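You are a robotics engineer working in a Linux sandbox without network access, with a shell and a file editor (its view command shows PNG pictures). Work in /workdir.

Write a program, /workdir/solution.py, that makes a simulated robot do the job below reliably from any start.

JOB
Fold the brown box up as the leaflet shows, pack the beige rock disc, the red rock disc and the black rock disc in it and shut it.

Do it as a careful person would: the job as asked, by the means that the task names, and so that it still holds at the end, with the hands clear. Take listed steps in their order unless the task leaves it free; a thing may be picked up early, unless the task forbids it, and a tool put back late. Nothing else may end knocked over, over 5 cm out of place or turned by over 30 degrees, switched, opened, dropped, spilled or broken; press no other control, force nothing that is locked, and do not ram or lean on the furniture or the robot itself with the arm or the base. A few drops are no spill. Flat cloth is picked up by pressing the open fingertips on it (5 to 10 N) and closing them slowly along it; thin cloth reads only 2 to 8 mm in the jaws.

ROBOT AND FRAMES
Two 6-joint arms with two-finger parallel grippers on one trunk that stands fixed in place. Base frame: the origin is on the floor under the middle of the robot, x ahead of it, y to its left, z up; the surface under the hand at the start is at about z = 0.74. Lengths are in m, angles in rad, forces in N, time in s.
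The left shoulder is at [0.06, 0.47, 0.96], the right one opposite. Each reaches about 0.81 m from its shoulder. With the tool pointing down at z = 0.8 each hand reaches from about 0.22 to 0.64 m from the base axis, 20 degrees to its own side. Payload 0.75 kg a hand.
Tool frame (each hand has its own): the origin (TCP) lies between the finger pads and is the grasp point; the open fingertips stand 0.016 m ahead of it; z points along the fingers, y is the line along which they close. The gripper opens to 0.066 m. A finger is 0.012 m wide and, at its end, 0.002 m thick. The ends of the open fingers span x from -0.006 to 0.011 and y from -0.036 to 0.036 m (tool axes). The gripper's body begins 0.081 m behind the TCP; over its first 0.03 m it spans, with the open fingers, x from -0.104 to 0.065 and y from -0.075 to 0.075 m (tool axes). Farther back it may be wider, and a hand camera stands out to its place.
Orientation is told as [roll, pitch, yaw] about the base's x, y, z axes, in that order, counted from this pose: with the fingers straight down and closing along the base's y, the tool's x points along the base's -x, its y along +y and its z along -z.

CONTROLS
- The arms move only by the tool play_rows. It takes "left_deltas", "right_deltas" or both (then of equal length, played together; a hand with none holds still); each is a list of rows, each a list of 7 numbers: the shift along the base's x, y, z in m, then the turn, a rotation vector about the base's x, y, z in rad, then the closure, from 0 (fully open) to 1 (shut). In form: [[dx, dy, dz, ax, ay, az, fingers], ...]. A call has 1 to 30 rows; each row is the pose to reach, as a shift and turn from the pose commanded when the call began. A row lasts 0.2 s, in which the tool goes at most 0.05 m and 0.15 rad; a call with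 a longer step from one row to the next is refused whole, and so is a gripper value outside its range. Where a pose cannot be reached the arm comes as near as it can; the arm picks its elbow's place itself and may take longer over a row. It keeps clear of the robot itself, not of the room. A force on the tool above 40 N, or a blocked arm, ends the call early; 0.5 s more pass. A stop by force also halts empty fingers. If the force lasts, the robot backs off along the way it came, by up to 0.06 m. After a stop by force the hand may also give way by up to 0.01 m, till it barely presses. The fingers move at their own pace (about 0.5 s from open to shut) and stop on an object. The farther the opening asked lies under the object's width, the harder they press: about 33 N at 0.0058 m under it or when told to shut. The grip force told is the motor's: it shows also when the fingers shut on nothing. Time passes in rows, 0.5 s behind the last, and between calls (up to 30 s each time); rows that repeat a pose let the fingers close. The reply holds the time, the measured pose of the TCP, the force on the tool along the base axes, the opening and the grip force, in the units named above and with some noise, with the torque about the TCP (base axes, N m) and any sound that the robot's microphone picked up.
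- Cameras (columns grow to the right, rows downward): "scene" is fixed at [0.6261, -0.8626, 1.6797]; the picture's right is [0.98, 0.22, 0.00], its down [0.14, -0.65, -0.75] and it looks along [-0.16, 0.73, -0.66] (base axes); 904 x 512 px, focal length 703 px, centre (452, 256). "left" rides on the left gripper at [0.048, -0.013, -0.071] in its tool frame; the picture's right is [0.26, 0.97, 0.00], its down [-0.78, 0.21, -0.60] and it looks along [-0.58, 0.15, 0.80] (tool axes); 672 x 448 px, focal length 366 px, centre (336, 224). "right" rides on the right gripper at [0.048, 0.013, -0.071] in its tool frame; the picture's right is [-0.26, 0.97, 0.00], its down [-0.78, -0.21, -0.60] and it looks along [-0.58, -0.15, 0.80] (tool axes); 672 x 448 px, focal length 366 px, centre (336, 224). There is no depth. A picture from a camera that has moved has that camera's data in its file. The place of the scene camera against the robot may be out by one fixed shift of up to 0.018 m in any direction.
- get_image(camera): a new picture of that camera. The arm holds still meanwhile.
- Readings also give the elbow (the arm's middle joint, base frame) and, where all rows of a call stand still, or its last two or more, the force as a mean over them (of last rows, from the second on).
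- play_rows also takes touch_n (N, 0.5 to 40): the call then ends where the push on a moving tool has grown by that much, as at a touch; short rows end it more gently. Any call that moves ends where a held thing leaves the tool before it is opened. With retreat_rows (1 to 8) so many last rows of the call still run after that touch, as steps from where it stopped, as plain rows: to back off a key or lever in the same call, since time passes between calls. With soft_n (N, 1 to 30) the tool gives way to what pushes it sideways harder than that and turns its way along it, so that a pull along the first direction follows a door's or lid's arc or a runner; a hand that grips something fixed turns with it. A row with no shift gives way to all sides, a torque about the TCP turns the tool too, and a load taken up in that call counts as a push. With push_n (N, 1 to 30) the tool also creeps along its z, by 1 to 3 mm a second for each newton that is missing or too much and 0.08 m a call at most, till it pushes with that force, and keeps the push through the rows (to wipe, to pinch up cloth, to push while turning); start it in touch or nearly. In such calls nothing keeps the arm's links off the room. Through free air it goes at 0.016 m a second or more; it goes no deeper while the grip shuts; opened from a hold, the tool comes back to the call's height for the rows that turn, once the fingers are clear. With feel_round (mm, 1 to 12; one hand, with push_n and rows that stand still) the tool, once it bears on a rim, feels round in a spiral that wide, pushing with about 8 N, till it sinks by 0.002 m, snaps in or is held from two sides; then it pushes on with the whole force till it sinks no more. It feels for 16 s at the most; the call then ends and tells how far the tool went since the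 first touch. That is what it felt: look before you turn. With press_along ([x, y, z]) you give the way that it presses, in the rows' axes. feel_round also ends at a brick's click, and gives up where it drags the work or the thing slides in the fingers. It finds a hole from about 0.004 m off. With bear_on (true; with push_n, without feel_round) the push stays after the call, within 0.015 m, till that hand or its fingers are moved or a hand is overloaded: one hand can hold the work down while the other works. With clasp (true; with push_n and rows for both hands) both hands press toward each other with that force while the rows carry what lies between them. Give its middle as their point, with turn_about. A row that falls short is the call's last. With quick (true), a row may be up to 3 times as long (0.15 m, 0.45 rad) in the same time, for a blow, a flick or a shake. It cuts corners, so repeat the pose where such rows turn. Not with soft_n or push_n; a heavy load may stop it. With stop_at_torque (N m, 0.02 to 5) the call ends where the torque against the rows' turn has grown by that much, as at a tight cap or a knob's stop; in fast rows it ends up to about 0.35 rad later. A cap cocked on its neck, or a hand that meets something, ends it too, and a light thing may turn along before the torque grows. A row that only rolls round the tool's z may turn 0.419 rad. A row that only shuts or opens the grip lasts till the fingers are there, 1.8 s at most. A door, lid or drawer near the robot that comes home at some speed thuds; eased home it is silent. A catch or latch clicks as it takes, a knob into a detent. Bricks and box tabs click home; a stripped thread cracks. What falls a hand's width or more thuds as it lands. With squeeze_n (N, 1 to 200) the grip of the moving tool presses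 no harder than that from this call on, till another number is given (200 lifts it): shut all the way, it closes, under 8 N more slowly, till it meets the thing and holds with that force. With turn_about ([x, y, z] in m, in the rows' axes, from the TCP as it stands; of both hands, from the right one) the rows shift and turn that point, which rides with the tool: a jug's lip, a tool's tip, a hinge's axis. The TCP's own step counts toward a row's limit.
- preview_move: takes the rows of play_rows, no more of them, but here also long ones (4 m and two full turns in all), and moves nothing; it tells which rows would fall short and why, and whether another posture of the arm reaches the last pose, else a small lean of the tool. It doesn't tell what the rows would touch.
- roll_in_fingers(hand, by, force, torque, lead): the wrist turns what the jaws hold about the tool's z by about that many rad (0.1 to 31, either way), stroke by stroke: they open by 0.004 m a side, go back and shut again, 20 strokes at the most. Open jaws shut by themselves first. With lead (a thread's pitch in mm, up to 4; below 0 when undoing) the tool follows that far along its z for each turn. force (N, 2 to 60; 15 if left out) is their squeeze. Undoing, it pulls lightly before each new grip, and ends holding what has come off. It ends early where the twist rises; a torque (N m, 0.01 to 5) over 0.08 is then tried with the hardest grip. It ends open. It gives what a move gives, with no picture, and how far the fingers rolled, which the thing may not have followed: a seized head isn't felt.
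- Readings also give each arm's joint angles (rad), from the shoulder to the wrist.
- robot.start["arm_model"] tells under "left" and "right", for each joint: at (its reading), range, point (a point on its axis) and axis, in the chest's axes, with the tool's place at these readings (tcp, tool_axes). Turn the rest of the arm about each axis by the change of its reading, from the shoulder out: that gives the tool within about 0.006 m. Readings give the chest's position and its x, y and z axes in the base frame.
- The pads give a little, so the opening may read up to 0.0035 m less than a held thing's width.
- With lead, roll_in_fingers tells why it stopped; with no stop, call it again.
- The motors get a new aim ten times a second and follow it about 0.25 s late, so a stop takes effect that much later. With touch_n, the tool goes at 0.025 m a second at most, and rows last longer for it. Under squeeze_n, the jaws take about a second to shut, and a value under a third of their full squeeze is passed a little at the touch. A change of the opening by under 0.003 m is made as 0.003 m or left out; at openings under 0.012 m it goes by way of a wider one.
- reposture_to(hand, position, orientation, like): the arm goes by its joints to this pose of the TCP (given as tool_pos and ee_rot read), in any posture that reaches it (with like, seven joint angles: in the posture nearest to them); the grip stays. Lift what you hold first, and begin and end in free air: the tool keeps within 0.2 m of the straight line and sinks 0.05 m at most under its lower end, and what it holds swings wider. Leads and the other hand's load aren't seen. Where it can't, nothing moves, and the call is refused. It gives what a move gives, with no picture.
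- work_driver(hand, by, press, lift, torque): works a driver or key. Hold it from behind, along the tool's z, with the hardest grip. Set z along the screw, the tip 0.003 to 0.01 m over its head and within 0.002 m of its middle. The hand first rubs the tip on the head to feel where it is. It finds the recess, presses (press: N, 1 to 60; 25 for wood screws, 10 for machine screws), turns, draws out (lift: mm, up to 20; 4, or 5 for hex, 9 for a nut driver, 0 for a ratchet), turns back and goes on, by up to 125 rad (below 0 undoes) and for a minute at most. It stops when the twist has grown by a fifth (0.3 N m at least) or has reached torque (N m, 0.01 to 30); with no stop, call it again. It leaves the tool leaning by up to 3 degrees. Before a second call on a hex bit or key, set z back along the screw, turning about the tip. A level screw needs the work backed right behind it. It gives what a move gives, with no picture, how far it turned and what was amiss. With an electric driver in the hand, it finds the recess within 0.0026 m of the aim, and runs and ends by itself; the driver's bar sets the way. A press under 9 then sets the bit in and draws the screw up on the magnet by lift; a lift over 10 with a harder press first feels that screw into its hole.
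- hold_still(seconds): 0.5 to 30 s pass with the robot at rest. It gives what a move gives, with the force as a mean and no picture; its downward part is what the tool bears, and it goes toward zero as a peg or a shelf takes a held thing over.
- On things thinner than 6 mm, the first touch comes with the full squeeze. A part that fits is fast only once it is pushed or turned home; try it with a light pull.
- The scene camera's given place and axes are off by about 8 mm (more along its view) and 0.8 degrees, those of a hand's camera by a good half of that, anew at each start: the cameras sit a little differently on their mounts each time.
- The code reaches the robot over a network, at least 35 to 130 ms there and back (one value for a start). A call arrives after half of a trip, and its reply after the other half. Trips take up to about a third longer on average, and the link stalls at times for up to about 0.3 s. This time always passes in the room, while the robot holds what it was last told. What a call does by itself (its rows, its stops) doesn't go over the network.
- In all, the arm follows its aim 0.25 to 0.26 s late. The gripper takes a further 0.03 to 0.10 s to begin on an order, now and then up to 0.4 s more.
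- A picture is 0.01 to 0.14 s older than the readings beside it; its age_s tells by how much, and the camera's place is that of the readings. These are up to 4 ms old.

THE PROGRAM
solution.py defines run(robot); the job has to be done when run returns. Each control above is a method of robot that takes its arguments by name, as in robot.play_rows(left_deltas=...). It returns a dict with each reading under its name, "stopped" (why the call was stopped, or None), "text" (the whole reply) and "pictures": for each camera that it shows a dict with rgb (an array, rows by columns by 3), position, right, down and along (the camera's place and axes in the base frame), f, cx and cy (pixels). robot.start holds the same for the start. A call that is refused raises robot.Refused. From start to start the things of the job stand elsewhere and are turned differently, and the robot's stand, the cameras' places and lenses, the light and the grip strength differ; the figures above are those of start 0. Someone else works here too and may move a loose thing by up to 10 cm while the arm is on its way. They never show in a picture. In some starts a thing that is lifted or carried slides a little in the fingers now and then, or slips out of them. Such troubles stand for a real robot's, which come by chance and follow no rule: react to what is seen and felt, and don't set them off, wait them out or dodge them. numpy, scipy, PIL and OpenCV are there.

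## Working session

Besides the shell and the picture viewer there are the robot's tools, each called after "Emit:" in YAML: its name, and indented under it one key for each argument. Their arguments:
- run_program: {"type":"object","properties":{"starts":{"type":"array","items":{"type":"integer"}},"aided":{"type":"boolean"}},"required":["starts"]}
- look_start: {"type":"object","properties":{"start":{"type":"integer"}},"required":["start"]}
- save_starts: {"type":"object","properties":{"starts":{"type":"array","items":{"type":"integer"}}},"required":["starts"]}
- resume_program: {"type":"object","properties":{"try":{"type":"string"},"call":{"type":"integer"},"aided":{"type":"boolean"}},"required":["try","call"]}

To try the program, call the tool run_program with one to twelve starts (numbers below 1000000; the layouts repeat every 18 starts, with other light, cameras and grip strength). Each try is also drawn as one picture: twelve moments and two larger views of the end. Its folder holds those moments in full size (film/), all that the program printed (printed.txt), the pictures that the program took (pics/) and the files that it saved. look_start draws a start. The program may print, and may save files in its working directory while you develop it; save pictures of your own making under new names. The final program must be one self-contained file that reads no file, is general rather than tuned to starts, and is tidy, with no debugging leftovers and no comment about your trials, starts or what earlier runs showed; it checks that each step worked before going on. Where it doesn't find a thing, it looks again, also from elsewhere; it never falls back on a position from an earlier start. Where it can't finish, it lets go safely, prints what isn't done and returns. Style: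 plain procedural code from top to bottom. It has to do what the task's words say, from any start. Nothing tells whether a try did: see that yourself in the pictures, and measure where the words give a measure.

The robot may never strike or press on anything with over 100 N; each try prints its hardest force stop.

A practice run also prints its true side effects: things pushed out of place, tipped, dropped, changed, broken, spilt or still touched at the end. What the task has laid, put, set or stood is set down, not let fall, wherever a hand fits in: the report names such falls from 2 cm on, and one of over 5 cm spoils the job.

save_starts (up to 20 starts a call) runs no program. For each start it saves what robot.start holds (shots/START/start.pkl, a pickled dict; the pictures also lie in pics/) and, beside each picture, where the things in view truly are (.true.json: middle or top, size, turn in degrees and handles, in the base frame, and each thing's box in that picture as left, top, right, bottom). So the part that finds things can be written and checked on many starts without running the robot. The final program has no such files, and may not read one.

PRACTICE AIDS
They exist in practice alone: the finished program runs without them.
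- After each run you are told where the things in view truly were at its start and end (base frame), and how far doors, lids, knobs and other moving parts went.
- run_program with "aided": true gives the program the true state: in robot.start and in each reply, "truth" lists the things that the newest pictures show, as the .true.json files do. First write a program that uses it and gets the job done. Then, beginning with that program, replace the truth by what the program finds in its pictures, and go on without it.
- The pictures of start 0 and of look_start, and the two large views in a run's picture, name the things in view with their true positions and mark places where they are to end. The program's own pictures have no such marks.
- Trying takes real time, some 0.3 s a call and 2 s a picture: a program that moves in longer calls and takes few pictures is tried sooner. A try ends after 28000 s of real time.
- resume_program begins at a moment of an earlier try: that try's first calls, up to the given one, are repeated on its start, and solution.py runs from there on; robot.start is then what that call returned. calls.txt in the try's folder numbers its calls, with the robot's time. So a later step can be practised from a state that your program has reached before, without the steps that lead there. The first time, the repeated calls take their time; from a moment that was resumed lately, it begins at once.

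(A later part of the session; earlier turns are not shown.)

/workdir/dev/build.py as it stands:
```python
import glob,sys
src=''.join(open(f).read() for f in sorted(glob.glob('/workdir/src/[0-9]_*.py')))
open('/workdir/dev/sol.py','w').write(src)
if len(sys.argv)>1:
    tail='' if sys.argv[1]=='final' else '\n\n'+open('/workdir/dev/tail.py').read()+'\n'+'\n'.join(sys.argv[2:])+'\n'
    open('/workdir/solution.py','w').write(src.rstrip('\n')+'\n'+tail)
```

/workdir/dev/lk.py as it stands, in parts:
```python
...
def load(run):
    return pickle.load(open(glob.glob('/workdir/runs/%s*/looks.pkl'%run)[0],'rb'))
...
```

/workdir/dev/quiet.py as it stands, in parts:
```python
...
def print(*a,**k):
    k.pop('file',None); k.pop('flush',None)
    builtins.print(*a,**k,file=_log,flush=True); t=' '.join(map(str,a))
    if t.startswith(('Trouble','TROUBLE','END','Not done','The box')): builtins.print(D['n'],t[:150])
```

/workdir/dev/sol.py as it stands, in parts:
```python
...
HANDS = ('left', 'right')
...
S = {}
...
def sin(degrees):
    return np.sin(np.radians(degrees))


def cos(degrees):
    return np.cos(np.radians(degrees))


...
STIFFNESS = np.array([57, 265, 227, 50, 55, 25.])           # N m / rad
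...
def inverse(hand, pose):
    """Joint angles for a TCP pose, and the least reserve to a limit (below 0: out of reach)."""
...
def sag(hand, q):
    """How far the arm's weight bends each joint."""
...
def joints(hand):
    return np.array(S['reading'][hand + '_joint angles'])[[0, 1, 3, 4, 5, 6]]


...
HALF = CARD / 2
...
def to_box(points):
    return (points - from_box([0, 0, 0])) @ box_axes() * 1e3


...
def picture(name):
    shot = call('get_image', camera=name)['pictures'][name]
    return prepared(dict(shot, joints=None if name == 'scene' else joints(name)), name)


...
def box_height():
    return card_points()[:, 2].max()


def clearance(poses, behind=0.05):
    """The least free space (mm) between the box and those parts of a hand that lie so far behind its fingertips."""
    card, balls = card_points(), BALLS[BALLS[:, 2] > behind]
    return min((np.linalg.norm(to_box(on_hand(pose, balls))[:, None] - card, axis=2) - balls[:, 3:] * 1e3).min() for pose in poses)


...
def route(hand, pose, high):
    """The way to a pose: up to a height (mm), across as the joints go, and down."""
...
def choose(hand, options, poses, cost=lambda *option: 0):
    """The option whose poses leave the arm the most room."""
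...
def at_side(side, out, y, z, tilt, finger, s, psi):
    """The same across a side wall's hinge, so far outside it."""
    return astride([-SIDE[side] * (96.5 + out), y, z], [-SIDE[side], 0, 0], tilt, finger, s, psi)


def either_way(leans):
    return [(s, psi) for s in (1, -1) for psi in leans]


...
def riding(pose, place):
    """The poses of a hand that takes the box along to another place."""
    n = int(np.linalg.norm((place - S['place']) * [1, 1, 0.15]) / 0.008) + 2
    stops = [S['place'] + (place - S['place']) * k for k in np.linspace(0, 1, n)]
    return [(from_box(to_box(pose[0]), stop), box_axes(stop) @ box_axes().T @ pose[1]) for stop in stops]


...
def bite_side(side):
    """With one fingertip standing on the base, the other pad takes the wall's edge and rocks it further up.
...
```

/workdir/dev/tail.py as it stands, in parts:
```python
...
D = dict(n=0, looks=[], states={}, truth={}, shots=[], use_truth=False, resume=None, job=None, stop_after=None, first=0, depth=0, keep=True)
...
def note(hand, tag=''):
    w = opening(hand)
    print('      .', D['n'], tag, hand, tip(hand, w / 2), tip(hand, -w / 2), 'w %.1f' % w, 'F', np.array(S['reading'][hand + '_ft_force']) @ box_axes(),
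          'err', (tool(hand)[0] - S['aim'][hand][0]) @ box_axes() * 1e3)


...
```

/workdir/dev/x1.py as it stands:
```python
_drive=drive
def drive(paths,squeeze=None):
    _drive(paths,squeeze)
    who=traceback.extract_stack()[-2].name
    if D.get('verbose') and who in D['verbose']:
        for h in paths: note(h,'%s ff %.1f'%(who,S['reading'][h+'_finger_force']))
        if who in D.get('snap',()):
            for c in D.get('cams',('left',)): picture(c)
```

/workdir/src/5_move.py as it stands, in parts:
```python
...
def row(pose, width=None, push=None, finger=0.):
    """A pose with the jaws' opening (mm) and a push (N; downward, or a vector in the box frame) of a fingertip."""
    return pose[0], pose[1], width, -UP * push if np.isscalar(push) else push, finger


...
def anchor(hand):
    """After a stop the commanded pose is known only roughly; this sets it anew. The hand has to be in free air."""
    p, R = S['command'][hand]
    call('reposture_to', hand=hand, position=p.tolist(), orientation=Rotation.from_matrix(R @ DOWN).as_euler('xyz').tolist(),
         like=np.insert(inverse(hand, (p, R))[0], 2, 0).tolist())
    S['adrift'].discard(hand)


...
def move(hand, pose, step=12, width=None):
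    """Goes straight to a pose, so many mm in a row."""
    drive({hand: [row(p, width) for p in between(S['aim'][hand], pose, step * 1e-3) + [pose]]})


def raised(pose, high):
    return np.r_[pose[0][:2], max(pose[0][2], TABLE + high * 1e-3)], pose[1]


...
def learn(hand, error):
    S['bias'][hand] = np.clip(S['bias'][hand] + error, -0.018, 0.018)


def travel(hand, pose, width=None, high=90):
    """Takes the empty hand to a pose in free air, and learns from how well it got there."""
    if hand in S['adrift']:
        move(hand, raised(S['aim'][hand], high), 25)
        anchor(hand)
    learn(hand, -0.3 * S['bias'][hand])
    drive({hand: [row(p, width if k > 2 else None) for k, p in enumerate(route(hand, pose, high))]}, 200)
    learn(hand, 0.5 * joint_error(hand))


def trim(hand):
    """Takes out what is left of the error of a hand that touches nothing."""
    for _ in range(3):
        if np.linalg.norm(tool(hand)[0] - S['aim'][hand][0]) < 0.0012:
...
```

```bash
cd /workdir; cat src/3_sight.py; nproc; free -g
```

```text
# ---------------------------------------------------------------- seeing the box

def make_edges(step=4.):
    """Points on the cut edges: panel, place, outward normal and direction on the flat blank."""
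    rows = []
    for index, (name, (_, _, _, outline)) in enumerate(PANELS.items()):
        others = [p[3].astype('f4') for other, p in PANELS.items() if other != name]
        for ring in [outline] + (SLOTS if name == 'base' else []):
            for a, b in zip(ring, np.roll(ring, -1, 0)):
                n, d = int(np.linalg.norm(b - a) / step), unit(b - a)
                for u in (np.arange(n) + 0.5) / n if n > 1 else []:
                    p, normal = a + (b - a) * u, np.array([d[1], -d[0]])
                    hinge = any(cv2.pointPolygonTest(o, tuple(p + 0.7 * normal), False) >= 0 for o in others)
                    rows.append(np.r_[index, p, 0, normal, 0, d, 0, not hinge])
    return np.array(rows)


def make_raster():
    """Which panel covers each square mm of the flat blank."""
    raster = np.full((2 * RASTER_CENTRE,) * 2, 255, np.uint8)
    for index, (_, _, _, outline) in enumerate(PANELS.values()):
        cv2.fillPoly(raster, [np.round(outline + RASTER_CENTRE).astype('i4')], index)
    return raster


RASTER_CENTRE = 260
EDGES, RASTER = make_edges(), make_raster()


def table_colour(pic, maps):
    """The colour of the table for a picture's camera. It is the greenest wide surface in front of the robot."""
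    red, warm, bright = (from_above(pic, m)[60:175, 75:225] for m in maps)
    lit, known = (warm > 0) & (bright > 70), S['green'].get(pic['name'], [9, 0, 1])
    if lit.sum() > 300:
        green = lit & (red < np.percentile(red[lit], 10) + 0.04)
        colour = [np.median(m[green]) for m in (red, warm, bright)]
        if colour[0] - known[0] < (0.04 if green.sum() > 0.2 * (bright > 0).sum() else -0.05):
            S['green'][pic['name']] = known = colour
    return known


def prepared(shot, name):
    """Adds colour maps, measured against the green table so that light and colour cast drop out."""
    pic = dict(shot, name=name, told=(np.array(shot['position'], float),
                                      Rotation.from_matrix(np.array([shot['right'], shot['down'], shot['along']]).T).as_matrix()))
    rgb = cv2.GaussianBlur(shot['rgb'].astype('f4'), (0, 0), 0.7) + 6
    red, warm, bright = np.log(rgb[..., 0] / rgb[..., 1]), np.log(rgb[..., 1] / rgb[..., 2]), rgb.mean(2)
    red0, warm0, bright0 = table_colour(pic, (red, warm, bright))
    red, warm, bright = red - red0, warm - warm0, bright / bright0
    table = (red - 0.5 * warm < 0.085) & (red < 0.12) & (warm > -0.1) & (bright > 0.3)
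    card = (red > 0.2) & (red + warm > 0.3) & (bright > 0.25)
    slope = np.hypot(*np.gradient(np.log(bright)))
    ridge = cv2.GaussianBlur(slope, (0, 0), 0.6 if name == 'scene' else 1.5)
    return dict(pic, red=red, warm=warm, bright=bright, table=table.astype('f4'), card=card.astype('f4'),
                ridge=ridge / (ridge + 0.05))


def camera(pic, calibration=None):
    """True position and axes of a picture's camera."""
    x = S['calibration'][pic['name']] if calibration is None else calibration
    if pic['name'] == 'scene':
        return pic['told'][0] + x[:3], from_rotvec(x[3:]) @ pic['told'][1]
    p0, R0 = forward(pic['name'], pic['joints'])[:2]
    p, R = forward(pic['name'], pic['joints'] + x[:6])[:2]
    return p + R @ (R0.T @ (pic['told'][0] - p0) + x[6:9]), R @ from_rotvec(x[9:]) @ R0.T @ pic['told'][1]


def project(pic, cam, points):
    Q = (points - cam[0]) @ cam[1]
    return Q[..., :2] / np.maximum(Q[..., 2:], 0.01) * pic['f'] + [pic['cx'] - 0.5, pic['cy'] - 0.5]


def sample(image, pixels):
    pixels = pixels.astype('f4').reshape(len(pixels), -1, 2)
    return cv2.remap(image, pixels[..., 0], pixels[..., 1], cv2.INTER_LINEAR)


def silhouette(pic, cam, place, frames):
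    mask = np.zeros(pic['red'].shape, np.uint8)

    def fill(name, ring, z, value):
        points = from_box(np.c_[ring, np.full(len(ring), z)] @ frames[name][0].T + frames[name][1], place)
        cv2.fillPoly(mask, [np.round(np.clip(project(pic, cam, points), -4000, 4000) * 8).astype('i4')], value, shift=3)

    for name, panel in PANELS.items():
        for z in (HALF, 0, -HALF):
            fill(name, panel[3], z, 1)
        for slot in SLOTS if name == 'base' else []:
            fill(name, slot, 0, 0)
    return mask


def carried(index, points, frames, shift=1):
    """Points (or, without shift, directions) of the flat blank, carried to the box frame by their panels."""
    index = index.astype(int)
    R, t = (np.array([frames[name][k] for name in NAMES]) for k in (0, 1))
    return np.einsum('nij,nj->ni', R[index], points) + shift * t[index]


def edges(pic, cam, place, folds):
    """The edge points in view: panel, place on the blank, pixel, outward direction, and whether no card lies behind."""
    frames, index, panel = folded(folds), EDGES[:, 0].astype(int), np.arange(len(NAMES))
    R, t = (np.array([frames[name][k] for name in NAMES]) for k in (0, 1))
    eye = np.einsum('kji,kj->ki', R, (cam[0] - from_box([0, 0, 0], place)) @ box_axes(place) * 1e3 - t)
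    view = eye[index] - EDGES[:, 1:4]
    face, cut_shows = np.sign(view[:, 2]), (view * EDGES[:, 4:7]).sum(1) > 0
    points = EDGES[:, 1:4] + UP * (HALF * face * np.where(cut_shows, -1, 1))[:, None]
    spots, ahead = (carried(index, points + k * EDGES[:, 7:10], frames) for k in (0, 1))
    world = from_box(spots, place)
    pixels = project(pic, cam, world)
    normal = (project(pic, cam, from_box(ahead, place)) - pixels)[:, ::-1] * [-1, 1] * face[:, None]
    normal /= np.linalg.norm(normal, axis=1)[:, None] + 1e-9
    covered = sample(silhouette(pic, cam, place, frames), pixels[:, None] + normal[:, None] * np.array([[-2], [2.2], [3.5]])) > 0
    free = covered[:, 0] & ~covered[:, 1:].any(1)
    rays = np.einsum('kji,nkj->nki', R, spots[:, None] - t) - eye
    share = -eye[:, 2] / rays[..., 2]
    cells = np.clip(eye[:, :2] + share[..., None] * rays[..., :2] + RASTER_CENTRE, 0, len(RASTER) - 1).astype(int)
    hidden = (RASTER[cells[..., 1], cells[..., 0]] == panel) & (share > 0) & (share < 1) & (panel != index[:, None])
    inner = covered.all(1) & ~hidden.any(1) & (EDGES[:, 10] > 0) & (R[index, 2, 2] < 0.95)
    points[inner & cut_shows, 2] = 0
    pixels = project(pic, cam, from_box(carried(index, points, frames), place))
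    keep = (free | inner) & ((world - cam[0]) @ cam[1][:, 2] > 0.03)
    return index[keep], points[keep], pixels[keep], normal[keep], free[keep]


def matched(pic, cam, place, folds, reach):
    """Edge points, each with the line across the picture on which an edge of its kind really shows near it."""
    index, points, pixels, normal, free = edges(pic, cam, place, folds)
    if not len(index):
        return index, points, normal, index
    s, rows = np.arange(-reach - 2.5, reach + 2.6, 0.5), np.arange(len(index))
    red, card, table, ridge = (sample(pic[k], pixels[:, None] + normal[:, None] * s[:, None])
                               for k in ('red', 'card', 'table', 'ridge'))
    rim = (red[:, 3:-7] - red[:, 7:-3]) * (red[:, :-10] - red[:, 10:] > 0.15) * (card[:, :-10] > 0.5) * (table[:, 10:] > 0.5)
    crest = (ridge[:, 5:-5] > np.maximum(ridge[:, 4:-6], ridge[:, 6:-4])) & (np.minimum(card[:, :-10], card[:, 10:]) > 0.5)
    strength = np.where(free[:, None], rim, crest * (ridge[:, 5:-5] - 0.35)) * (1 - 0.3 * abs(s[5:-5]) / (reach + 3))
    first = np.argmax(strength, 1)
    window = red[rows[:, None], first[:, None] + np.arange(11)]
    share = np.clip((window - window[:, -1:]) / np.maximum(window[:, :1] - window[:, -1:], 1e-3), 0, 1)
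    level = (pixels * normal).sum(1) + s[first] + np.where(free, 0.5 * (share.sum(1) - 0.5), 2.5)
    good = strength[rows, first] > 0.05
    return index[good], points[good], normal[good], level[good]


def agreement(pic, cam, place, folds):
    """Each edge point's panel, and its vote: 1 where the picture shows it, -1 where it shows otherwise, 0 if hidden."""
    index, _, pixels, normal, free = edges(pic, cam, place, folds)
    if not len(index):
        return np.zeros((2, 0))
    card, table, ridge = (sample(pic[k], pixels[:, None] + normal[:, None] * np.array([[-2.5], [0], [2.5]]))
                          for k in ('card', 'table', 'ridge'))
    return np.array([index, np.where(free, card[:, 0] * table[:, 2] - table[:, 0] - card[:, 2],
                                     card[:, 0] * card[:, 2] * np.clip(4 * (ridge[:, 1] - 0.35), -1, 1) - table.max(1))])


def misfit(pic, cam, place, frames, match):
    index, points, normal, level = match
    return (project(pic, cam, from_box(carried(index, points, frames), place)) * normal).sum(1) - level


def descend(residuals, x, prior, spread, tolerance, rounds=3):
    """Robust Gauss-Newton steps; returns the parameters, their information matrix and the residuals."""
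    for _ in range(rounds):
        r = residuals(x)
        J = np.array([(residuals(x + d) - r) for d in np.diag(spread * 1e-3)]).T / (spread * 1e-3)
        weight = 1 / (1 + (r / tolerance) ** 2)
        information = J.T @ (J * weight[:, None])
        x = x - np.linalg.solve(information + np.diag(spread ** -2.), J.T @ (weight * r) + (x - prior) / spread ** 2)
    return x, information, residuals(x)


def place_camera(pic):
    """Where a camera must stand to see the flat blank as it does, with the information matrix; None if unclear."""
    cam, frames = camera(pic), folded({})
    _, _, pixels, normal, _ = edges(pic, cam, S['place'], {})
    if len(pixels) < 60:
        return None
    nods = np.radians(np.arange(-9, 9.1, 0.75))
    turns = from_rotvec([(a, b, c) for a in nods for b in nods for c in nods[::4]])
    centre, score = [pic['cx'] - 0.5, pic['cy'] - 0.5], 0
    for side in (-1, 1):
        rays = np.c_[(pixels + 6 * side * normal - centre) / pic['f'], np.ones(len(pixels))][::2] @ turns
        score -= side * sample(pic['card'] - pic['table'], rays[..., :2] / rays[..., 2:] * pic['f'] + centre).sum(1)
    first, x = cam[1] @ turns[np.argmax(score)], np.zeros(6)

    def moved(x):
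        return cam[0] + x[:3], from_rotvec(x[3:]) @ first

    for reach in (12, 8, 5, 3, 2, 2):
        match = matched(pic, moved(x), S['place'], {}, reach)
        if len(match[0]) < 60:
            return None
        x, information, r = descend(lambda x: misfit(pic, moved(x), S['place'], frames, match), x, x,
                                    np.repeat([0.01, 0.03], 3) / np.sqrt(reach), 0.3 * reach)
    return (moved(x), information) if np.median(abs(r)) < 0.5 else None


def calibrate(pics):
    """Finds the joints' offsets, the cameras' true places and the blank's place from pictures of the flat blank."""
    views = []
    for pic in pics:
        found = place_camera(pic)
        if found:
            doubt = np.linalg.inv(found[1]) + np.diag(np.repeat([0.0004, 0.0015], 3) ** 2)
            views.append((pic, found[0], np.linalg.cholesky(np.linalg.inv(doubt)).T))
    if any(sum(view[0]['name'] == name for view in views) < n for name, n in (('left', 4), ('right', 4), ('scene', 1))):
        raise Trouble('too few clear views of the blank')
    spread = np.r_[[0.03, 0.015, 0.02, 0.05, 0.03, 0.04, 0.004, 0.004, 0.004, 0.007, 0.007, 0.002] * 2,
                   [0.02] * 3, [0.015] * 3, 1, 1, 1]
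    origin = from_box([0, 0, 0])

    def parts(x):
        return {'left': x[:12], 'right': x[12:24], 'scene': x[24:30]}

    def residuals(x):
        Q, out = turn(UP, x[32]), []
        for pic, seen, weight in views:
            p, R = camera(pic, parts(x)[pic['name']])
            out.append(weight @ np.r_[(p - origin - [x[30], x[31], 0]) @ Q + origin - seen[0], to_rotvec(Q.T @ R @ seen[1].T)])
        return np.r_[np.concatenate(out), x / spread]

    x = least_squares(residuals, np.zeros(33), loss='soft_l1', f_scale=2, x_scale=spread).x
    if np.sqrt(np.mean(residuals(x)[:-33] ** 2)) > 2.5:
        raise Trouble('the views of the blank do not agree')
    S['calibration'], S['place'] = parts(x), S['place'] + x[30:]


MAP_CORNER, MAP_CELL, MAP_SIZE = np.array([0., -0.5]), 0.004, (225, 300)


def from_above(pic, image, height=0., fineness=1):
    """A picture's map laid out on a level over the table, with rows along the base's x."""
    cells = np.moveaxis(np.indices(np.multiply(MAP_SIZE, fineness)), 0, -1) * MAP_CELL / fineness + MAP_CORNER
    return sample(image.astype('f4'), project(pic, camera(pic), np.dstack([cells, np.full(cells.shape[:2], TABLE + height)])))


def footprint(names, place):
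    """The cells of the map that some panels of the flat blank cover."""
    mask = np.zeros(MAP_SIZE, np.uint8)
    for name in names:
        ring = PANELS[name][3]
        cells = (from_box(np.c_[ring, np.zeros(len(ring))], place)[:, :2] - MAP_CORNER) / MAP_CELL
        cv2.fillPoly(mask, [np.round(cells[:, ::-1] * 8).astype('i4')], 1, shift=3)
    return mask > 0


def search_box(pic, yaws):
    """Looks for the box, folded as it is, all over the table; returns how well it fits (1 at best) and its place."""
    seen, found = from_above(pic, pic['card'] - pic['table']), []
    centre = np.round((S['place'][:2] - MAP_CORNER) / MAP_CELL)
    for yaw in np.radians(yaws):
        shape = silhouette(pic, camera(pic), np.r_[centre * MAP_CELL + MAP_CORNER, yaw], folded(S['folds']))
        inside = cv2.getRectSubPix(from_above(pic, shape), (181, 181), centre[::-1].tolist())
        around = cv2.dilate(inside, np.ones((11, 11))) - inside
        score = cv2.filter2D(seen, -1, inside / inside.sum() - around / around.sum(), borderType=cv2.BORDER_CONSTANT) / 2
        found.append((score.max(), *(np.unravel_index(score.argmax(), MAP_SIZE) * np.array(MAP_CELL) + MAP_CORNER), yaw))
    score, *place = max(found)
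    return score, np.array(place)


2
               total        used        free      shared  buff/cache   available
Mem:               3           0           3           0           0           3
Swap:              0           0           0
```

```bash
cd /workdir/dev; cat lk.py; python3 build.py; cat > t99.py <<'EOF'
from lk import *
def pose(side, s, psi, r=21):
    angle = S['folds'][side]
    return at_side(side, r * cos(angle), 0, HALF + 1 + r * sin(angle), angle - 90, 0, s, psi)
for run,n in (('114_start115',310),('114_start115',329)):
    st=pickle.load(open(f'/workdir/runs/{run}/states.pkl','rb')); S.clear(); S.update(st[n]); print(run,S['place']*[1e3,1e3,57.3], S['aim'], box_height(), S['folds'])
    place=np.array([0.315,0.095,np.radians(-26)])
    way = choose('left', [(side, *way) for side in HANDS if S['folds'][side] > 50 for way in either_way(range(-30, 31, 10))],
                 lambda *way: [pose(*way, 60)] + riding(pose(*way), place)[::2],
                 lambda side, s, psi: 0.02 * abs(psi) + (side == 'right') + 0.2 * max(15 - clearance([pose(side, s, psi)]), 0))
    print(way)
    for high in (box_height()+35,150,100):
        print(high)
        for p in route('left',pose(*way,60),high):
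            q,l=inverse('left',p); print(to_box(p[0]),np.round(q,2).tolist(),'%.2f'%l,'clear %.0f'%clearance([p],0))
    break
EOF
python3 t99.py
```

```text
import sys,pickle,time,copy; sys.path.insert(0,'/workdir/dev')
import sol; from sol import *
np.set_printoptions(precision=1,suppress=True,linewidth=220)
import glob
def load(run):
    return pickle.load(open(glob.glob('/workdir/runs/%s*/looks.pkl'%run)[0],'rb'))
def restore(L):
    S.clear(); S.update(copy.deepcopy(L['state']))
def pics_of(L):
    return [prepared(dict(s,rgb=cv2.imdecode(s['png'],1)),s['name']) for s in L['shots']]
def overlay(pic,place,folds,color=(255,255,0),im=None,k=1):
    im=cv2.resize(pic['rgb'],None,fx=k,fy=k,interpolation=cv2.INTER_CUBIC) if im is None else im
    fr=folded(folds); cam=camera(pic)
    P=project(pic,cam,from_box(carried(EDGES[:,0],EDGES[:,1:4],fr),place))
    for p in P:
        if np.abs(p).max()<3000: cv2.circle(im,tuple(np.round((p+0.5)*k-0.5).astype(int).tolist()),0 if k<2 else 1,color,-1)
    return im
def crop(pic,im,place,k=1,size=(330,260)):
    if pic['name']!='scene': return cv2.resize(im,(int(size[1]*k*1.5),size[1]*k),interpolation=cv2.INTER_AREA)
    c=project(pic,camera(pic),from_box([0,45,20],place))*k; w,h=size[0]*k,size[1]*k
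    return cv2.getRectSubPix(im,(w,h),(round(c[0])+0.5,round(c[1])+0.5))
def sheet(rows,name):
    W=max(sum(i.shape[1] for i in r) for r in rows)
    cv2.imwrite('/workdir/'+name,np.vstack([np.pad(np.hstack(r),((0,0),(0,W-sum(i.shape[1] for i in r)),(0,0))) for r in rows])[...,::-1])
if __name__=='__main__':
    Ls=load(sys.argv[1]); ns=[int(a) for a in sys.argv[2:]]; tiles=[]
    for L in Ls:
        if L['by']=='calibrate' or L['n'] not in ns: continue
        restore(L); folds={**S['folds'],**L['folds']}; place=S['place'] if L['place'] is None else L['place']
        for pic in pics_of(L):
            t=crop(pic,pic['rgb'].copy(),place); cv2.putText(t,str(L['n']),(3,15),0,0.5,(255,255,0)); tiles.append(t)
    sheet([tiles[i:i+4] for i in range(0,len(tiles),4)],'v.png')
114_start115 [332.6  62.  -26.5] {'left': (array([0.3, 0.2, 0.9]), array([[-0.9,  0.4, -0.1],
       [ 0.4,  0.9, -0.3],
       [ 0. , -0.3, -0.9]])), 'right': (array([ 0.3, -0.4,  1.1]), array([[-1.,  0.,  0.],
       [ 0.,  1.,  0.],
       [ 0.,  0., -1.]]))} 169.6235864375132 {'front': np.float64(89.99959924015297), 'top': np.float64(89.99976072917924), 'inner': np.float64(89.99974378017677), 'back': np.float64(40.28302926020644), 'lid': np.float64(31.913315089543236), 'flap': np.float64(-1.7120278319054654), 'right': np.float64(90.00064605706095), 'right front ear': np.float64(89.99999973585273), 'right back ear': np.float64(91.32821244503644), 'right wing': np.float64(-0.24141768104066277), 'left': np.float64(89.99995253871927), 'left front ear': np.float64(89.99999674688667), 'left back ear': np.float64(83.77651328284618), 'left wing': np.float64(88.00506523740982)}
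('right', 1, 0)
204.6235864375132
[-68.8 127.7 205.5] [0.61, 0.08, 1.9, 0.35, 1.12, 0.05] 1.08 clear 15
[-43.4 117.6 212.9] [0.64, 0.16, 1.76, 0.32, 1.19, -0.05] 1.01 clear 18
[-19.6 106.9 218.7] [0.66, 0.24, 1.62, 0.29, 1.25, -0.15] 0.95 clear 25
[  2.3  95.8 223. ] [0.68, 0.32, 1.48, 0.26, 1.31, -0.25] 0.89 clear 34
[ 22.3  84.4 225.8] [0.71, 0.4, 1.34, 0.23, 1.37, -0.35] 0.82 clear 45
[ 40.2  72.8 227.3] [0.73, 0.48, 1.21, 0.2, 1.43, -0.44] 0.74 clear 56
[ 55.8  61.2 227.4] [0.76, 0.56, 1.07, 0.17, 1.49, -0.54] 0.56 clear 68
[ 69.   49.5 226.2] [0.78, 0.64, 0.93, 0.15, 1.55, -0.64] 0.40 clear 83
[ 79.8  38.1 223.9] [0.81, 0.72, 0.79, 0.12, 1.62, -0.74] 0.26 clear 98
[ 87.9  27.  220.4] [0.83, 0.81, 0.65, 0.09, 1.68, -0.84] 0.15 clear 113
[ 93.3  16.4 216. ] [0.85, 0.89, 0.51, 0.06, 1.74, -0.93] 0.07 clear 124
[ 96.    6.4 210.6] [0.88, 0.97, 0.37, 0.03, 1.8, -1.03] 0.02 clear 128
[ 96.5  -3.  204.6] [0.9, 1.05, 0.23, -0.0, 1.86, -1.13] -0.01 clear 131
[ 96.5  -3.  183.6] [0.9, 0.97, 0.46, -0.0, 1.71, -1.13] 0.05 clear 115
[ 96.5  -3.  162.5] [0.9, 0.95, 0.57, -0.0, 1.62, -1.13] 0.11 clear 101
[ 96.5  -3.  141.5] [0.9, 0.94, 0.65, -0.0, 1.55, -1.13] 0.15 clear 86
[ 96.5  -3.  120.4] [0.9, 0.95, 0.7, -0.0, 1.49, -1.13] 0.19 clear 67
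[96.5 -3.  99.4] [0.9, 0.97, 0.74, -0.0, 1.43, -1.13] 0.23 clear 49
[96.5 -3.  78.3] [0.9, 0.99, 0.77, -0.0, 1.38, -1.13] 0.23 clear 35
[96.5 -3.  78.3] [0.9, 0.99, 0.77, -0.0, 1.38, -1.13] 0.23 clear 35
150
[-68.8 127.7 205.5] [0.61, 0.08, 1.9, 0.35, 1.12, 0.05] 1.08 clear 15
[-44.  117.1 207.2] [0.64, 0.17, 1.77, 0.31, 1.17, -0.07] 1.03 clear 12
[-20.5 105.6 206.9] [0.67, 0.25, 1.64, 0.28, 1.21, -0.19] 0.97 clear 14
[  1.4  93.3 204.8] [0.7, 0.34, 1.52, 0.24, 1.26, -0.31] 0.88 clear 23
[ 21.6  80.3 201.1] [0.73, 0.43, 1.39, 0.21, 1.31, -0.42] 0.80 clear 35
[ 39.8  66.8 195.7] [0.76, 0.51, 1.26, 0.17, 1.35, -0.54] 0.71 clear 45
[ 55.9  52.8 188.9] [0.79, 0.6, 1.13, 0.14, 1.4, -0.66] 0.62 clear 60
[ 69.8  38.7 180.8] [0.82, 0.68, 1.0, 0.1, 1.44, -0.78] 0.49 clear 76
[ 81.2  24.6 171.5] [0.84, 0.77, 0.88, 0.07, 1.49, -0.9] 0.35 clear 82
[ 90.2  10.6 161.2] [0.87, 0.86, 0.75, 0.03, 1.53, -1.01] 0.23 clear 86
[ 96.5  -3.  150. ] [0.9, 0.94, 0.62, -0.0, 1.58, -1.13] 0.14 clear 94
[ 96.5  -3.  126.1] [0.9, 0.95, 0.69, -0.0, 1.5, -1.13] 0.18 clear 72
[ 96.5  -3.  102.2] [0.9, 0.96, 0.74, -0.0, 1.44, -1.13] 0.22 clear 51
[96.5 -3.  78.3] [0.9, 0.99, 0.77, -0.0, 1.38, -1.13] 0.23 clear 35
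[96.5 -3.  78.3] [0.9, 0.99, 0.77, -0.0, 1.38, -1.13] 0.23 clear 35
100
[-68.8 127.7 205.5] [0.61, 0.08, 1.9, 0.35, 1.12, 0.05] 1.08 clear 15
[-42.2 116.5 202.3] [0.64, 0.18, 1.77, 0.31, 1.16, -0.08] 1.04 clear 7
[-16.9 103.9 196.6] [0.68, 0.28, 1.64, 0.27, 1.19, -0.22] 0.95 clear 8
[  6.5  90.2 188.4] [0.71, 0.38, 1.51, 0.23, 1.23, -0.35] 0.85 clear 17
[ 28.   75.6 178. ] [0.74, 0.47, 1.39, 0.19, 1.26, -0.48] 0.75 clear 26
[ 47.1  60.3 165.6] [0.77, 0.57, 1.26, 0.16, 1.29, -0.61] 0.65 clear 37
[ 63.7  44.5 151.4] [0.81, 0.67, 1.13, 0.12, 1.33, -0.74] 0.55 clear 52
[ 77.5  28.5 135.5] [0.84, 0.77, 1.0, 0.08, 1.36, -0.87] 0.45 clear 53
[ 88.5  12.6 118.3] [0.87, 0.87, 0.87, 0.04, 1.4, -1.0] 0.34 clear 60
[ 96.5  -3.  100. ] [0.9, 0.97, 0.74, -0.0, 1.43, -1.13] 0.23 clear 50
[96.5 -3.  78.3] [0.9, 0.99, 0.77, -0.0, 1.38, -1.13] 0.23 clear 35
[96.5 -3.  78.3] [0.9, 0.99, 0.77, -0.0, 1.38, -1.13] 0.23 clear 35
```

```bash
cd /workdir; sed -n 1,75p runs/114_start110/log.txt | cut -c1-260; ls runs/114_start110; cat runs/115_start110/log.txt | cut -c1-260 | head -70
```

```text
6 t=8 survey()
7 t=8 overlook('left', [0.346, 0.227, 0.74], 0.4)
calibrated {'left': array([ 1.9,  0.9, -0.7, -5. ,  0.2,  0.4]), 'right': array([-0.9,  0.4, -0.5,  1.8,  1.6, -0.1])} [320.6 181.3 -48.3] [-1.   1.3 -0.2]
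    42 look moved [0.1 0.  0.1] err [-0.9  1.3 -0.2]  cpu 0.4
42 t=69 fold_sides()
    44 look moved [-0.   0.1 -0. ] err [-0.9  1.4 -0.2]  cpu 0.7
45 t=69 hold('right', (100, -75), [(140, 30), (120, 30), (100, 35), (140, 20), (120, 20), (105, 45)], 44, 14)
49 t=83 bite_side('left',)
      >> 56 play_rows stopped in row 3 (left hand): the force on the tool passed its limit at 41 N (the readings are from after the stop); the commanded pose is now the measured one []
Trouble while folding the sides: stopped in row 3 (left hand): the force on the tool passed its limit at 41 N (the readings are from after the stop); the commanded pose is now the measured one
56 t=93 withdraw()
    69 look moved [0.1 0.  0. ] err [-0.9  1.6 -0.3]  cpu 0.4
69 t=111 fold_sides()
    71 look moved [0. 0. 0.] err [-0.9  1.6 -0.3]  cpu 0.7
72 t=111 hold('right', (100, -75), [(140, 30), (120, 30), (100, 35), (140, 20), (120, 20), (105, 45)], 44, 14)
77 t=122 bite_side('left',)
      >> 84 play_rows stopped in row 3 (left hand): the force on the tool passed its limit at 70 N (the readings are from after the stop); the commanded pose is now the measured one []
Trouble while folding the sides: stopped in row 3 (left hand): the force on the tool passed its limit at 70 N (the readings are from after the stop); the commanded pose is now the measured one
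84 t=132 withdraw()
    97 look moved [ 1.1 -1.  -0.1] err [-0.7  1.5 -0.2]  cpu 0.4
97 t=150 fold_sides()
    99 look moved [-0.  0. -0.] err [-0.7  1.5 -0.2]  cpu 0.7
100 t=150 hold('right', (100, -75), [(140, 30), (120, 30), (100, 35), (140, 20), (120, 20), (105, 45)], 44, 14)
105 t=162 bite_side('left',)
    114 look moved [ 0.3  0.3 -0.2] err [-0.8  1.8 -0.2] left 22 cpu 0.7
114 t=178 bite_side('left',)
    125 look moved [ 0.6 -0.6 -0.3] err [-1.2  1.6 -0.3] left 71 cpu 1.4
128 t=206 carry([0.38, 0.18, -30.002],)
      grip left 1.9 [-0.1 -0.1 -0.9]
135 t=217 overlook('left', [0.38, 0.18, 0.74], np.float64(0.2541065045927653))
    138 look moved [ 2.9 -0.3 -5.6] err [-1.1  1.7 -0.1] left 40(+31), left front ear -4 cpu 2.4 [0.81, 0.81, 0.81, 0.85, 0.85, 0.85]
140 t=227 hold('right', (15, -125), [(115, 48)], 50, 12)
144 t=238 bite_side('right',)
    155 look moved [-4.3  1.3  1. ] err [-1.6  1.  -0.5] right 22(-3), left 40(+30) cpu 1.9 [0.89, 0.89, 0.89]
155 t=257 bite_side('right',)
    163 look moved [-0.7  0.4  0.3] err [-1.2  1.  -0.5] right 34, left 40(+29) cpu 0.6
163 t=274 bite_side('right',)
171 t=290 overlook('left', [0.378, 0.181, 0.74], np.float64(0.2533447924025789))
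    174 look moved [ 1.5 -0.1 -0. ] err [ 0.3  0.9 -0.5] right 49, left 40(+21) cpu 2.4 [0.83, 0.83, 0.83, 0.9]
174 t=294 bite_side('right',)
    186 look moved [-1.4 -0.4  0.3] err [-1.1  0.5 -0.2] right 76, right front ear -2, right back ear -2, left 40(+21) cpu 0.6
186 t=317 crease_side('left', 15)
195 t=347 overlook('left', [0.378, 0.181, 0.74], np.float64(0.2546418877707831))
    198 look moved [ 0.4  0.8 -0.1] err [-0.6  1.3 -0.3] left 37(+4), left front ear -3(-13) cpu 2.6
198 t=350 crease_side('left', 19)
207 t=375 overlook('left', [0.378, 0.182, 0.74], np.float64(0.2546231419551012))
    210 look moved [ 5.4 -6.2 -2.2] err [-0.9  0.7 -0.3] left 86, left front ear -9, left back ear -7(+3) cpu 2.4
210 t=378 crease_side('left', 23)
    219 look moved [-0.   0.1  0. ] err [-0.9  0.8 -0.2] left 95, left front ear -38, left back ear -39 cpu 1.0
219 t=402 crease_side('right', 15)
    228 look moved [ 0.  -0.3 -0. ] err [-0.7  0.5 -0.2] right 90, right front ear -21, right back ear -21 cpu 1.1
    230 look moved [-0. -0. -0.] err [-0.7  0.5 -0.3]  cpu 0.4
230 t=426 fold_ears()
230 t=426 roll_ear('left', 'back')
      grip left 2.5 [-1.7  0.6 -1.1]
    240 look moved [ 0.1  0.3 -0. ] err [-1.   0.9 -0.4] left back ear 84, left 87(+5) cpu 1.2
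240 t=457 roll_ear('right', 'back')
      grip left 2.2 [-0.2 -0.2  0.2]
    252 look moved [ 0.2 -0.3  0.1] err [-1.   0.6 -0.1] right back ear 84, right 87 cpu 1.1
252 t=482 tuck_ear('right', 'back', 168)
    257 look moved [-0.9 -0.   0.1] err [-0.9  0.5 -0.1] right 89, right back ear 93 cpu 0.6
257 t=495 roll_ear('left', 'front')
      grip left 2.2 [-1.3  0.3 -1.7]
    267 look moved [-0.   0.4 -0. ] err [-0.9  0.8 -0.1] left front ear 84 cpu 1.2
267 t=525 roll_ear('right', 'front')
      grip left 2.2 [-1.3 -0.6 -2.4]
    279 look moved [ 3.2 -0.2 -1.3] err [-0.8  1.5 -0.3] right front ear 82, right 84 cpu 1.1
279 t=552 tuck_ear('right', 'front', 164)
    284 look moved [-3.1  2.5  1.3] err [-0.9  1.  -0.4] right front ear 89 cpu 0.7
    287 look moved [-0.2 -0.1  0. ] err [-1.   0.9 -0.3]  cpu 0.5
287 t=567 fold_front()
287 t=567 raise_front()
288 t=567 carry([0.325, 0.06, -26.002],)
      grip left 1.9 [-1.9 -0.4 -2.9]
    294 look moved [ 1.4  1.8 -0.3] err [-1.6  2.  -0.5]  cpu 1.4 [0.89, 0.89, 0.89]
calls.txt
film
film.png
log.txt
looks.pkl
pics
printed.txt
solution.py
states.pklcat: runs/115_start110/log.txt: No such file or directory
```

```bash
cd /workdir; sed -n 1,90p runs/114_start117/log.txt | cut -c1-200
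```

```text
6 t=9 survey()
7 t=9 overlook('left', [0.284, 0.164, 0.74], 0.4)
calibrated {'left': array([-0. , -0.3,  0.6,  0.2,  0.4, -1.8]), 'right': array([ 0.5,  0.1, -0.2, -0.6,  0.9, -0.8])} [288.9  90.9 -36.2] [-4.9 -0.5 -0.2]
    42 look moved [-0.2  0.2 -0. ] err [-5.3 -0.  -0.2]  cpu 0.4
42 t=66 fold_sides()
    44 look moved [-0.1  0.1 -0. ] err [-5.5  0.1 -0.3]  cpu 0.7
45 t=66 drag([0.36, 0.09, -36.306],)
    53 look moved [-6.  -5.2  1. ] err [-5.  -0.6 -0.3]  cpu 0.4
54 t=84 hold('right', (100, -75), [(140, 30), (120, 30), (100, 35), (140, 20), (120, 20), (105, 45)], 44, 14)
59 t=96 bite_side('left',)
    67 look moved [0.4 0.8 0.1] err [-4.9 -0.8 -0.1]  cpu 0.7
67 t=112 bite_side('left',)
    75 look moved [0.1 0.  0.1] err [-4.8 -0.8 -0.1]  cpu 0.6
75 t=128 bite_side('left',)
    84 look moved [ 0.   0.1 -0. ] err [-4.7 -0.7 -0.1]  cpu 0.7
84 t=144 bite_side('left',)
    93 look moved [0.1 0.1 0. ] err [-5.3 -0.6 -0. ]  cpu 0.7
93 t=161 bite_side('left',)
    101 look moved [ 0. -0.  0.] err [-5.2 -0.6 -0. ]  cpu 0.7
101 t=177 bite_side('left',)
    109 look moved [-0.   0.1  0. ] err [-5.2 -0.5 -0. ]  cpu 0.6
109 t=193 bite_side('left',)
    120 look moved [0.1 0.  0. ] err [-5.2 -0.5 -0. ]  cpu 0.6
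120 t=212 bite_side('left',)
    131 look moved [ 0.1 -0.1  0. ] err [-5.  -0.6  0. ] left 23 cpu 0.6
131 t=231 bite_side('left',)
    142 look moved [ 0.2 -0.1  0. ] err [-5.  -0.9 -0.1] left 27 cpu 0.6
142 t=251 bite_side('left',)
    153 look moved [ 0.1 -0.1  0. ] err [-4.9 -1.  -0. ] left 46 cpu 0.6
Trouble while folding the sides: the left side does not come up
153 t=270 withdraw()
    162 look moved [0.4 0.2 0.1] err [-4.7 -0.9  0.2]  cpu 0.4
162 t=287 fold_sides()
164 t=287 overlook('left', [0.355, 0.086, 0.74], np.float64(0.24610438832409315))
    167 look moved [-0.  -0.1 -0. ] err [-4.9 -0.9  0.1]  cpu 1.4
168 t=291 hold('right', (100, -75), [(140, 30), (120, 30), (100, 35), (140, 20), (120, 20), (105, 45)], 44, 14)
173 t=303 bite_side('left',)
    183 look moved [0.4 0.2 0.1] err [-4.8 -1.  -0.1] left 76 cpu 0.7
186 t=333 carry([0.38, 0.16, -24.002],)
      grip left 1.8 [-0.8 -1.   0.3]
    194 look moved [ 0.2 -1.1 -0.1] err [-4.8 -0.9 -0.2]  cpu 0.4
196 t=357 hold('right', (15, -125), [(115, 48)], 50, 12)
199 t=366 bite_side('right',)
    210 look moved [-5.4  1.5  1.7] err [-4.7 -0.9 -0.1] right 16 cpu 0.7
210 t=388 bite_side('right',)
    220 look moved [-3.6  1.   1.1] err [-4.7 -1.1 -0.2] right 22 cpu 0.6
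220 t=406 bite_side('right',)
    231 look moved [-5.1  1.5  1.7] err [-4.8 -1.1  0. ] right 33 cpu 0.6
231 t=425 bite_side('right',)
    242 look moved [ 0.2 -0.1 -0. ] err [-4.8 -1.   0.1] right 51 cpu 0.6
242 t=444 bite_side('right',)
    254 look moved [-0.4  0.2  0.1] err [-4.8 -1.  -0.1] right 76 cpu 0.7
254 t=468 crease_side('left', 15)
    263 look moved [ 0.1 -0.2  0.1] err [-4.7 -1.2 -0. ] left 91, left front ear -22, left back ear -22 cpu 1.2
263 t=492 crease_side('right', 15)
    271 look moved [-0.1  0.1 -0.1] err [-4.7 -1.1 -0.1] right 90, right front ear -20, right back ear -20 cpu 1.2
    273 look moved [-0.  0. -0.] err [-4.8 -1.1 -0.1]  cpu 0.4
273 t=516 fold_ears()
273 t=516 roll_ear('left', 'back')
      grip left 2.1 [-1.6 -0.3 -2.1]
    285 look moved [-0.2  0.1  0.1] err [-5. -1.  0.] left back ear 84, left 88 cpu 1.2
285 t=545 tuck_ear('left', 'back', 168)
    293 look moved [ 0.7 -0.6 -0.1] err [-4.7 -0.8  0.2] left back ear 92 cpu 0.7
293 t=560 roll_ear('right', 'back')
      grip left 2.1 [ 0.7 -1.5 -3.2]
    305 look moved [ 0.5 -0.1 -0.3] err [-4.5 -0.7 -0.2] right back ear 85, right 86 cpu 3.6 [0.89, 0.89, 0.89]
305 t=585 roll_ear('left', 'front')
      grip left 2.1 [ 0.7  0.5 -1.3]
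    316 look moved [-0.9  0.2  0.3] err [-4.7 -0.5 -0.1] left front ear 84, left 86 cpu 1.1
316 t=615 roll_ear('right', 'front')
      grip left 2.3 [ 0.4  0.9 -3. ]
    326 look moved [ 2.4  0.5 -1.1] err [-4.9 -0.6 -0.2] right front ear 80, right 84 cpu 0.9
326 t=640 tuck_ear('right', 'front', 164)
    334 look moved [-4.9  1.9  1.3] err [-5.2 -0.7 -0.3] right front ear 88 cpu 0.6
    337 look moved [-0.   0.1 -0. ] err [-5.3 -0.6 -0.3]  cpu 0.4
337 t=658 fold_front()
337 t=658 raise_front()
338 t=658 carry([0.325, 0.06, -26.002],)
      grip left 1.8 [ 0.1  1.4 -0.5]
    345 look moved [-1.1  0.2  0.6] err [-5.1 -0.8 -0.3]  cpu 0.4
    354 look moved [-1.6  1.1 -0. ] err [-5.9  0.3 -0.4] front 2, left 90 cpu 0.4
354 t=692 hold('left', (-10, 24), [(-80, 25)], 34, 14)
    363 look moved [ 2.  -0.5  0.3] err [-4.8 -0.5 -0.2] left back ear 90, front 26 cpu 1.0
363 t=713 roll_front()
      >> 365 play_rows stopped in row 30 (right hand): the held thing left the tool; the commanded pose is now the measured one []
368 t=737 click_front()
      >> 372 play_rows None ['heard: click, click']
    379 look moved [ 0.4 -0.3  0. ] err [-5.  -0.4 -0. ] top 81(+9), front 89, right 92, left 92 cpu 0.5
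    387 look moved [-1.  -1.8 -0.1] err [-4.6 -0.2 -0. ] top 93(-3) cpu 0.4
387 t=769 fold_back()
```

```bash
cd /workdir/dev; cat dry4.py | head -60; ls ../runs/115_start110; cat ../runs/115_start110/printed.txt | cut -c1-250 | head -60
```

```text
from dry2 import *
import sol
F=pickle.load(open('/workdir/dev/fields.pkl','rb')); L=pickle.load(open('/workdir/dev/lay.pkl','rb'))
REST={'roll_wing':{'back':42,'lid':29},'tuck_wing':{}}
def look(expected={},free=True,others=()):
    S['folds'].update(expected)
    if free and OVER: sol.overlook('left', from_box([0, 0.7 * max(box_height() - 50, 0), 0]), 0.22 + 0.0008 * box_height())
sol.look=look; sol.picture=lambda n:n; sol.map_table=lambda p:None
def spot(pic,c): 
    return None if c in S['discs'] and in_box(S['discs'][c]) and pic=='scene' else S['discs'][c] if c in S['discs'] and in_box(S['discs'][c]) else np.r_[L[K]['discs'][('beige','red','black').index(c)][:2],0.744]
sol.spot_disc=spot
_travel=sol.travel; _drive=sol.drive; LOG={}; INT=[]
def drive(paths,squeeze=None):
    if INT:
        (h,path),=paths.items(); fine=[S['aim'][h]]
        for p in path: fine+=between(fine[-1],p[:2],0.012)
        key=(h,INT[-1]); v=np.array([clearance(fine),clearance(fine,0),clearance(fine[:1],0),clearance(fine[-1:],0),clearance(fine[-1:])])
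        if v[1]<10: LOG.setdefault(key,[]).append((K,v))
    _drive(paths,squeeze)
def travel(*a,**k):
    INT.append('/'.join(f.name for f in __import__('traceback').extract_stack()[-2:0:-1][:3])); _travel(*a,**k); INT.pop()
sol.travel=travel; sol.drive=drive
OVER='over' in sys.argv
for K in [int(a) for a in sys.argv[1:] if a.isdigit()] or range(18):
    rb=fresh(L[K]['box']); S['top']=(F[K][0]>0).astype('u1'); S['things']=(F[K][1]<0).astype('u1'); out=[]
    for title,step,*_ in STEPS[1:]:
        S['thingr']=40 if step is pack else 8.5
        try: step()
        except Trouble as e: out.append('    TROUBLE %s %s'%(title,e)); INT.clear(); break
        finally: out+=['    %s %s'%(k,v) for k,v in worst(rb,0.2).items()]; rb.log=[]
    print(K,'sim',round(rb.t),'calls',rb.n); print('\n'.join(out),end='\n'*bool(out))
np.set_printoptions(precision=0)
for key,v in LOG.items():
    w=min(v,key=lambda kv:kv[1][1]); print(key,len(v),'worst',w,'body',round(min(x[1][0] for x in v)))
calls.txt
film
film.png
looks.pkl
printed.txt
solution.py
states.pkl
77 t=122 bite_side('left',)
      . 78 travel n=11 ff 0.1 left [-146.6   -0.1    7.9] [-80.7  -0.5  11. ] w 66.0 F [ 1.8 -0.   2.7] err [-1.8 -0.2  1. ]
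            tau [ 0.3  4.4  1.3  0.2 -0.6  0.1] sense [ 1.  1.  1.  1. -1. -1.] bias [ 1.9 -1.3  2.4 -1.1 -0.1  0.7] q [0.6 0.3 2.4 0.5 0.5 1. ]
      . 79 trim n=2 ff 0.1 left [-144.     0.2    5.4] [-78.1   0.5   8.7] w 66.0 F [-1.6  1.   2.7] err [ 0.7  0.4 -1.3]
            tau [ 0.4  2.8 -0.1  0.2 -0.7  0.1] sense [ 1.  1. -1.  1. -1.  1.] bias [  3.7   4.5   0.3   3.  -10.1   3.5] q [0.6 0.3 2.4 0.5 0.4 1. ]
      . 80 trim n=2 ff 0.1 left [-142.1    0.1    7.6] [-76.2   0.7  11.7] w 66.0 F [ 3.4  0.3 -2.6] err [2.4 0.3 1.3]
            tau [ 0.3 -1.8  1.6  0.  -0.2 -0. ] sense [ 1. -1.  1.  1. -1.  1.] bias [  4.7   2.    1.9   1.9 -10.4   2.4] q [0.7 0.3 2.4 0.5 0.4 1. ]
      . 81 trim n=2 ff 0.1 left [-146.4    0.2    5.5] [-80.5  -0.7   8.8] w 66.0 F [ 0.2 -0.5  2.1] err [-1.6 -0.3 -1.2]
            tau [ 0.2  3.7  1.1  0.1 -0.2  0.2] sense [ 1.  1.  1. -1.  1. -1.] bias [ 3.7  3.7  1.6  0.7 -7.4  0.4] q [0.7 0.3 2.4 0.5 0.4 1. ]
      . 82 press n=6 ff 0.0 left [-148.8   -0.4    0.5] [-83.1   0.2   3.2] w 65.7 F [-1.8  1.4 32.5] err [-4.1 -0.1  0.5]
            tau [ 0.5 10.   2.  -0.1 -0.6 -0.2] sense [ 1.   1.   1.  -0.7  0.2  0. ] bias [ 3.7  3.7  1.6  0.7 -7.4  0.4] q [0.6 0.3 2.4 0.5 0.4 1. ]
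      >> 83 play_rows stopped in row 2 (left hand): the force on the tool passed its limit at 41 N (the readings are from after the stop); the commanded pose is now the measured one []
      . 83 bite_side n=6 ff 0.3 left [-146.8   -0.9    1.1] [-85.2  -0.4   3.6] w 61.7 F [ 1.1 -1.   0.7] err [-6.6 -0.6  0.9]
            tau [-0. -0. -0. -0.  0.  0.] sense [ 1.  1. -1. -1.  1.  1.] bias [ 3.7  3.7  1.6  0.7 -7.4  0.4] q [0.6 0.3 2.4 0.5 0.4 1. ]
TROUBLE stopped in row 2 (left hand): the force on the tool passed its limit at 41 N (the readings are from after the stop); the commanded pose is now the measured one
END calls 83 t 130.5
```

```bash
cd /workdir; python3 - <<'EOF'
import re
p='src/5_move.py'; s=open(p).read()
s=s.replace('''    """Takes the empty hand to a pose in free air, and learns from how well it got there."""
    if hand in S['adrift']:
        move(hand, raised(S['aim'][hand], high), 25)
        anchor(hand)
    learn(hand, -0.3 * S['bias'][hand])
    drive({hand: [row(p, width if k > 2 else None) for k, p in enumerate(route(hand, pose, high))]}, 200)
''','''    """Takes the empty hand to a pose in free air, and learns from how well it got there.

    A high way is lowered where the arm would not reach it.
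    """
    if hand in S['adrift']:
        move(hand, raised(S['aim'][hand], high), 25)
        anchor(hand)
    learn(hand, -0.3 * S['bias'][hand])
    path = max((route(hand, pose, max(high - less, min(high, 100))) for less in (0, 20, 40, 60)),
               key=lambda path: min(0.03, *(inverse(hand, p)[1] for p in path)))
    drive({hand: [row(p, width if k > 2 else None) for k, p in enumerate(path)]}, 200)
''')
open(p,'w').write(s)
EOF
cat > dev/x4a.py <<'EOF'
D['resume']=('114_start117',59)
def job():
    def d(paths,squeeze=None):
        who=traceback.extract_stack()[-2].name
        try: _drive(paths,squeeze)
        finally:
            q=inverse('left',S['command']['left'])[0]; a=joints('left')
            note('left','%s n=%d ff %.1f'%(who,len(paths['left']),S['reading']['left_finger_force'])); print('            tau',(q-a+sag('left',a))*STIFFNESS,'bias',S['bias']['left']*1e3, 'q',a)
            if who in ('press','bite_side'): picture('left')
    globals()['drive']=d
    bite_side('left')
D['job']=job
EOF
python3 dev/build.py dev "$(cat dev/x1.py dev/x4a.py)"
```

```text
(no output)
```

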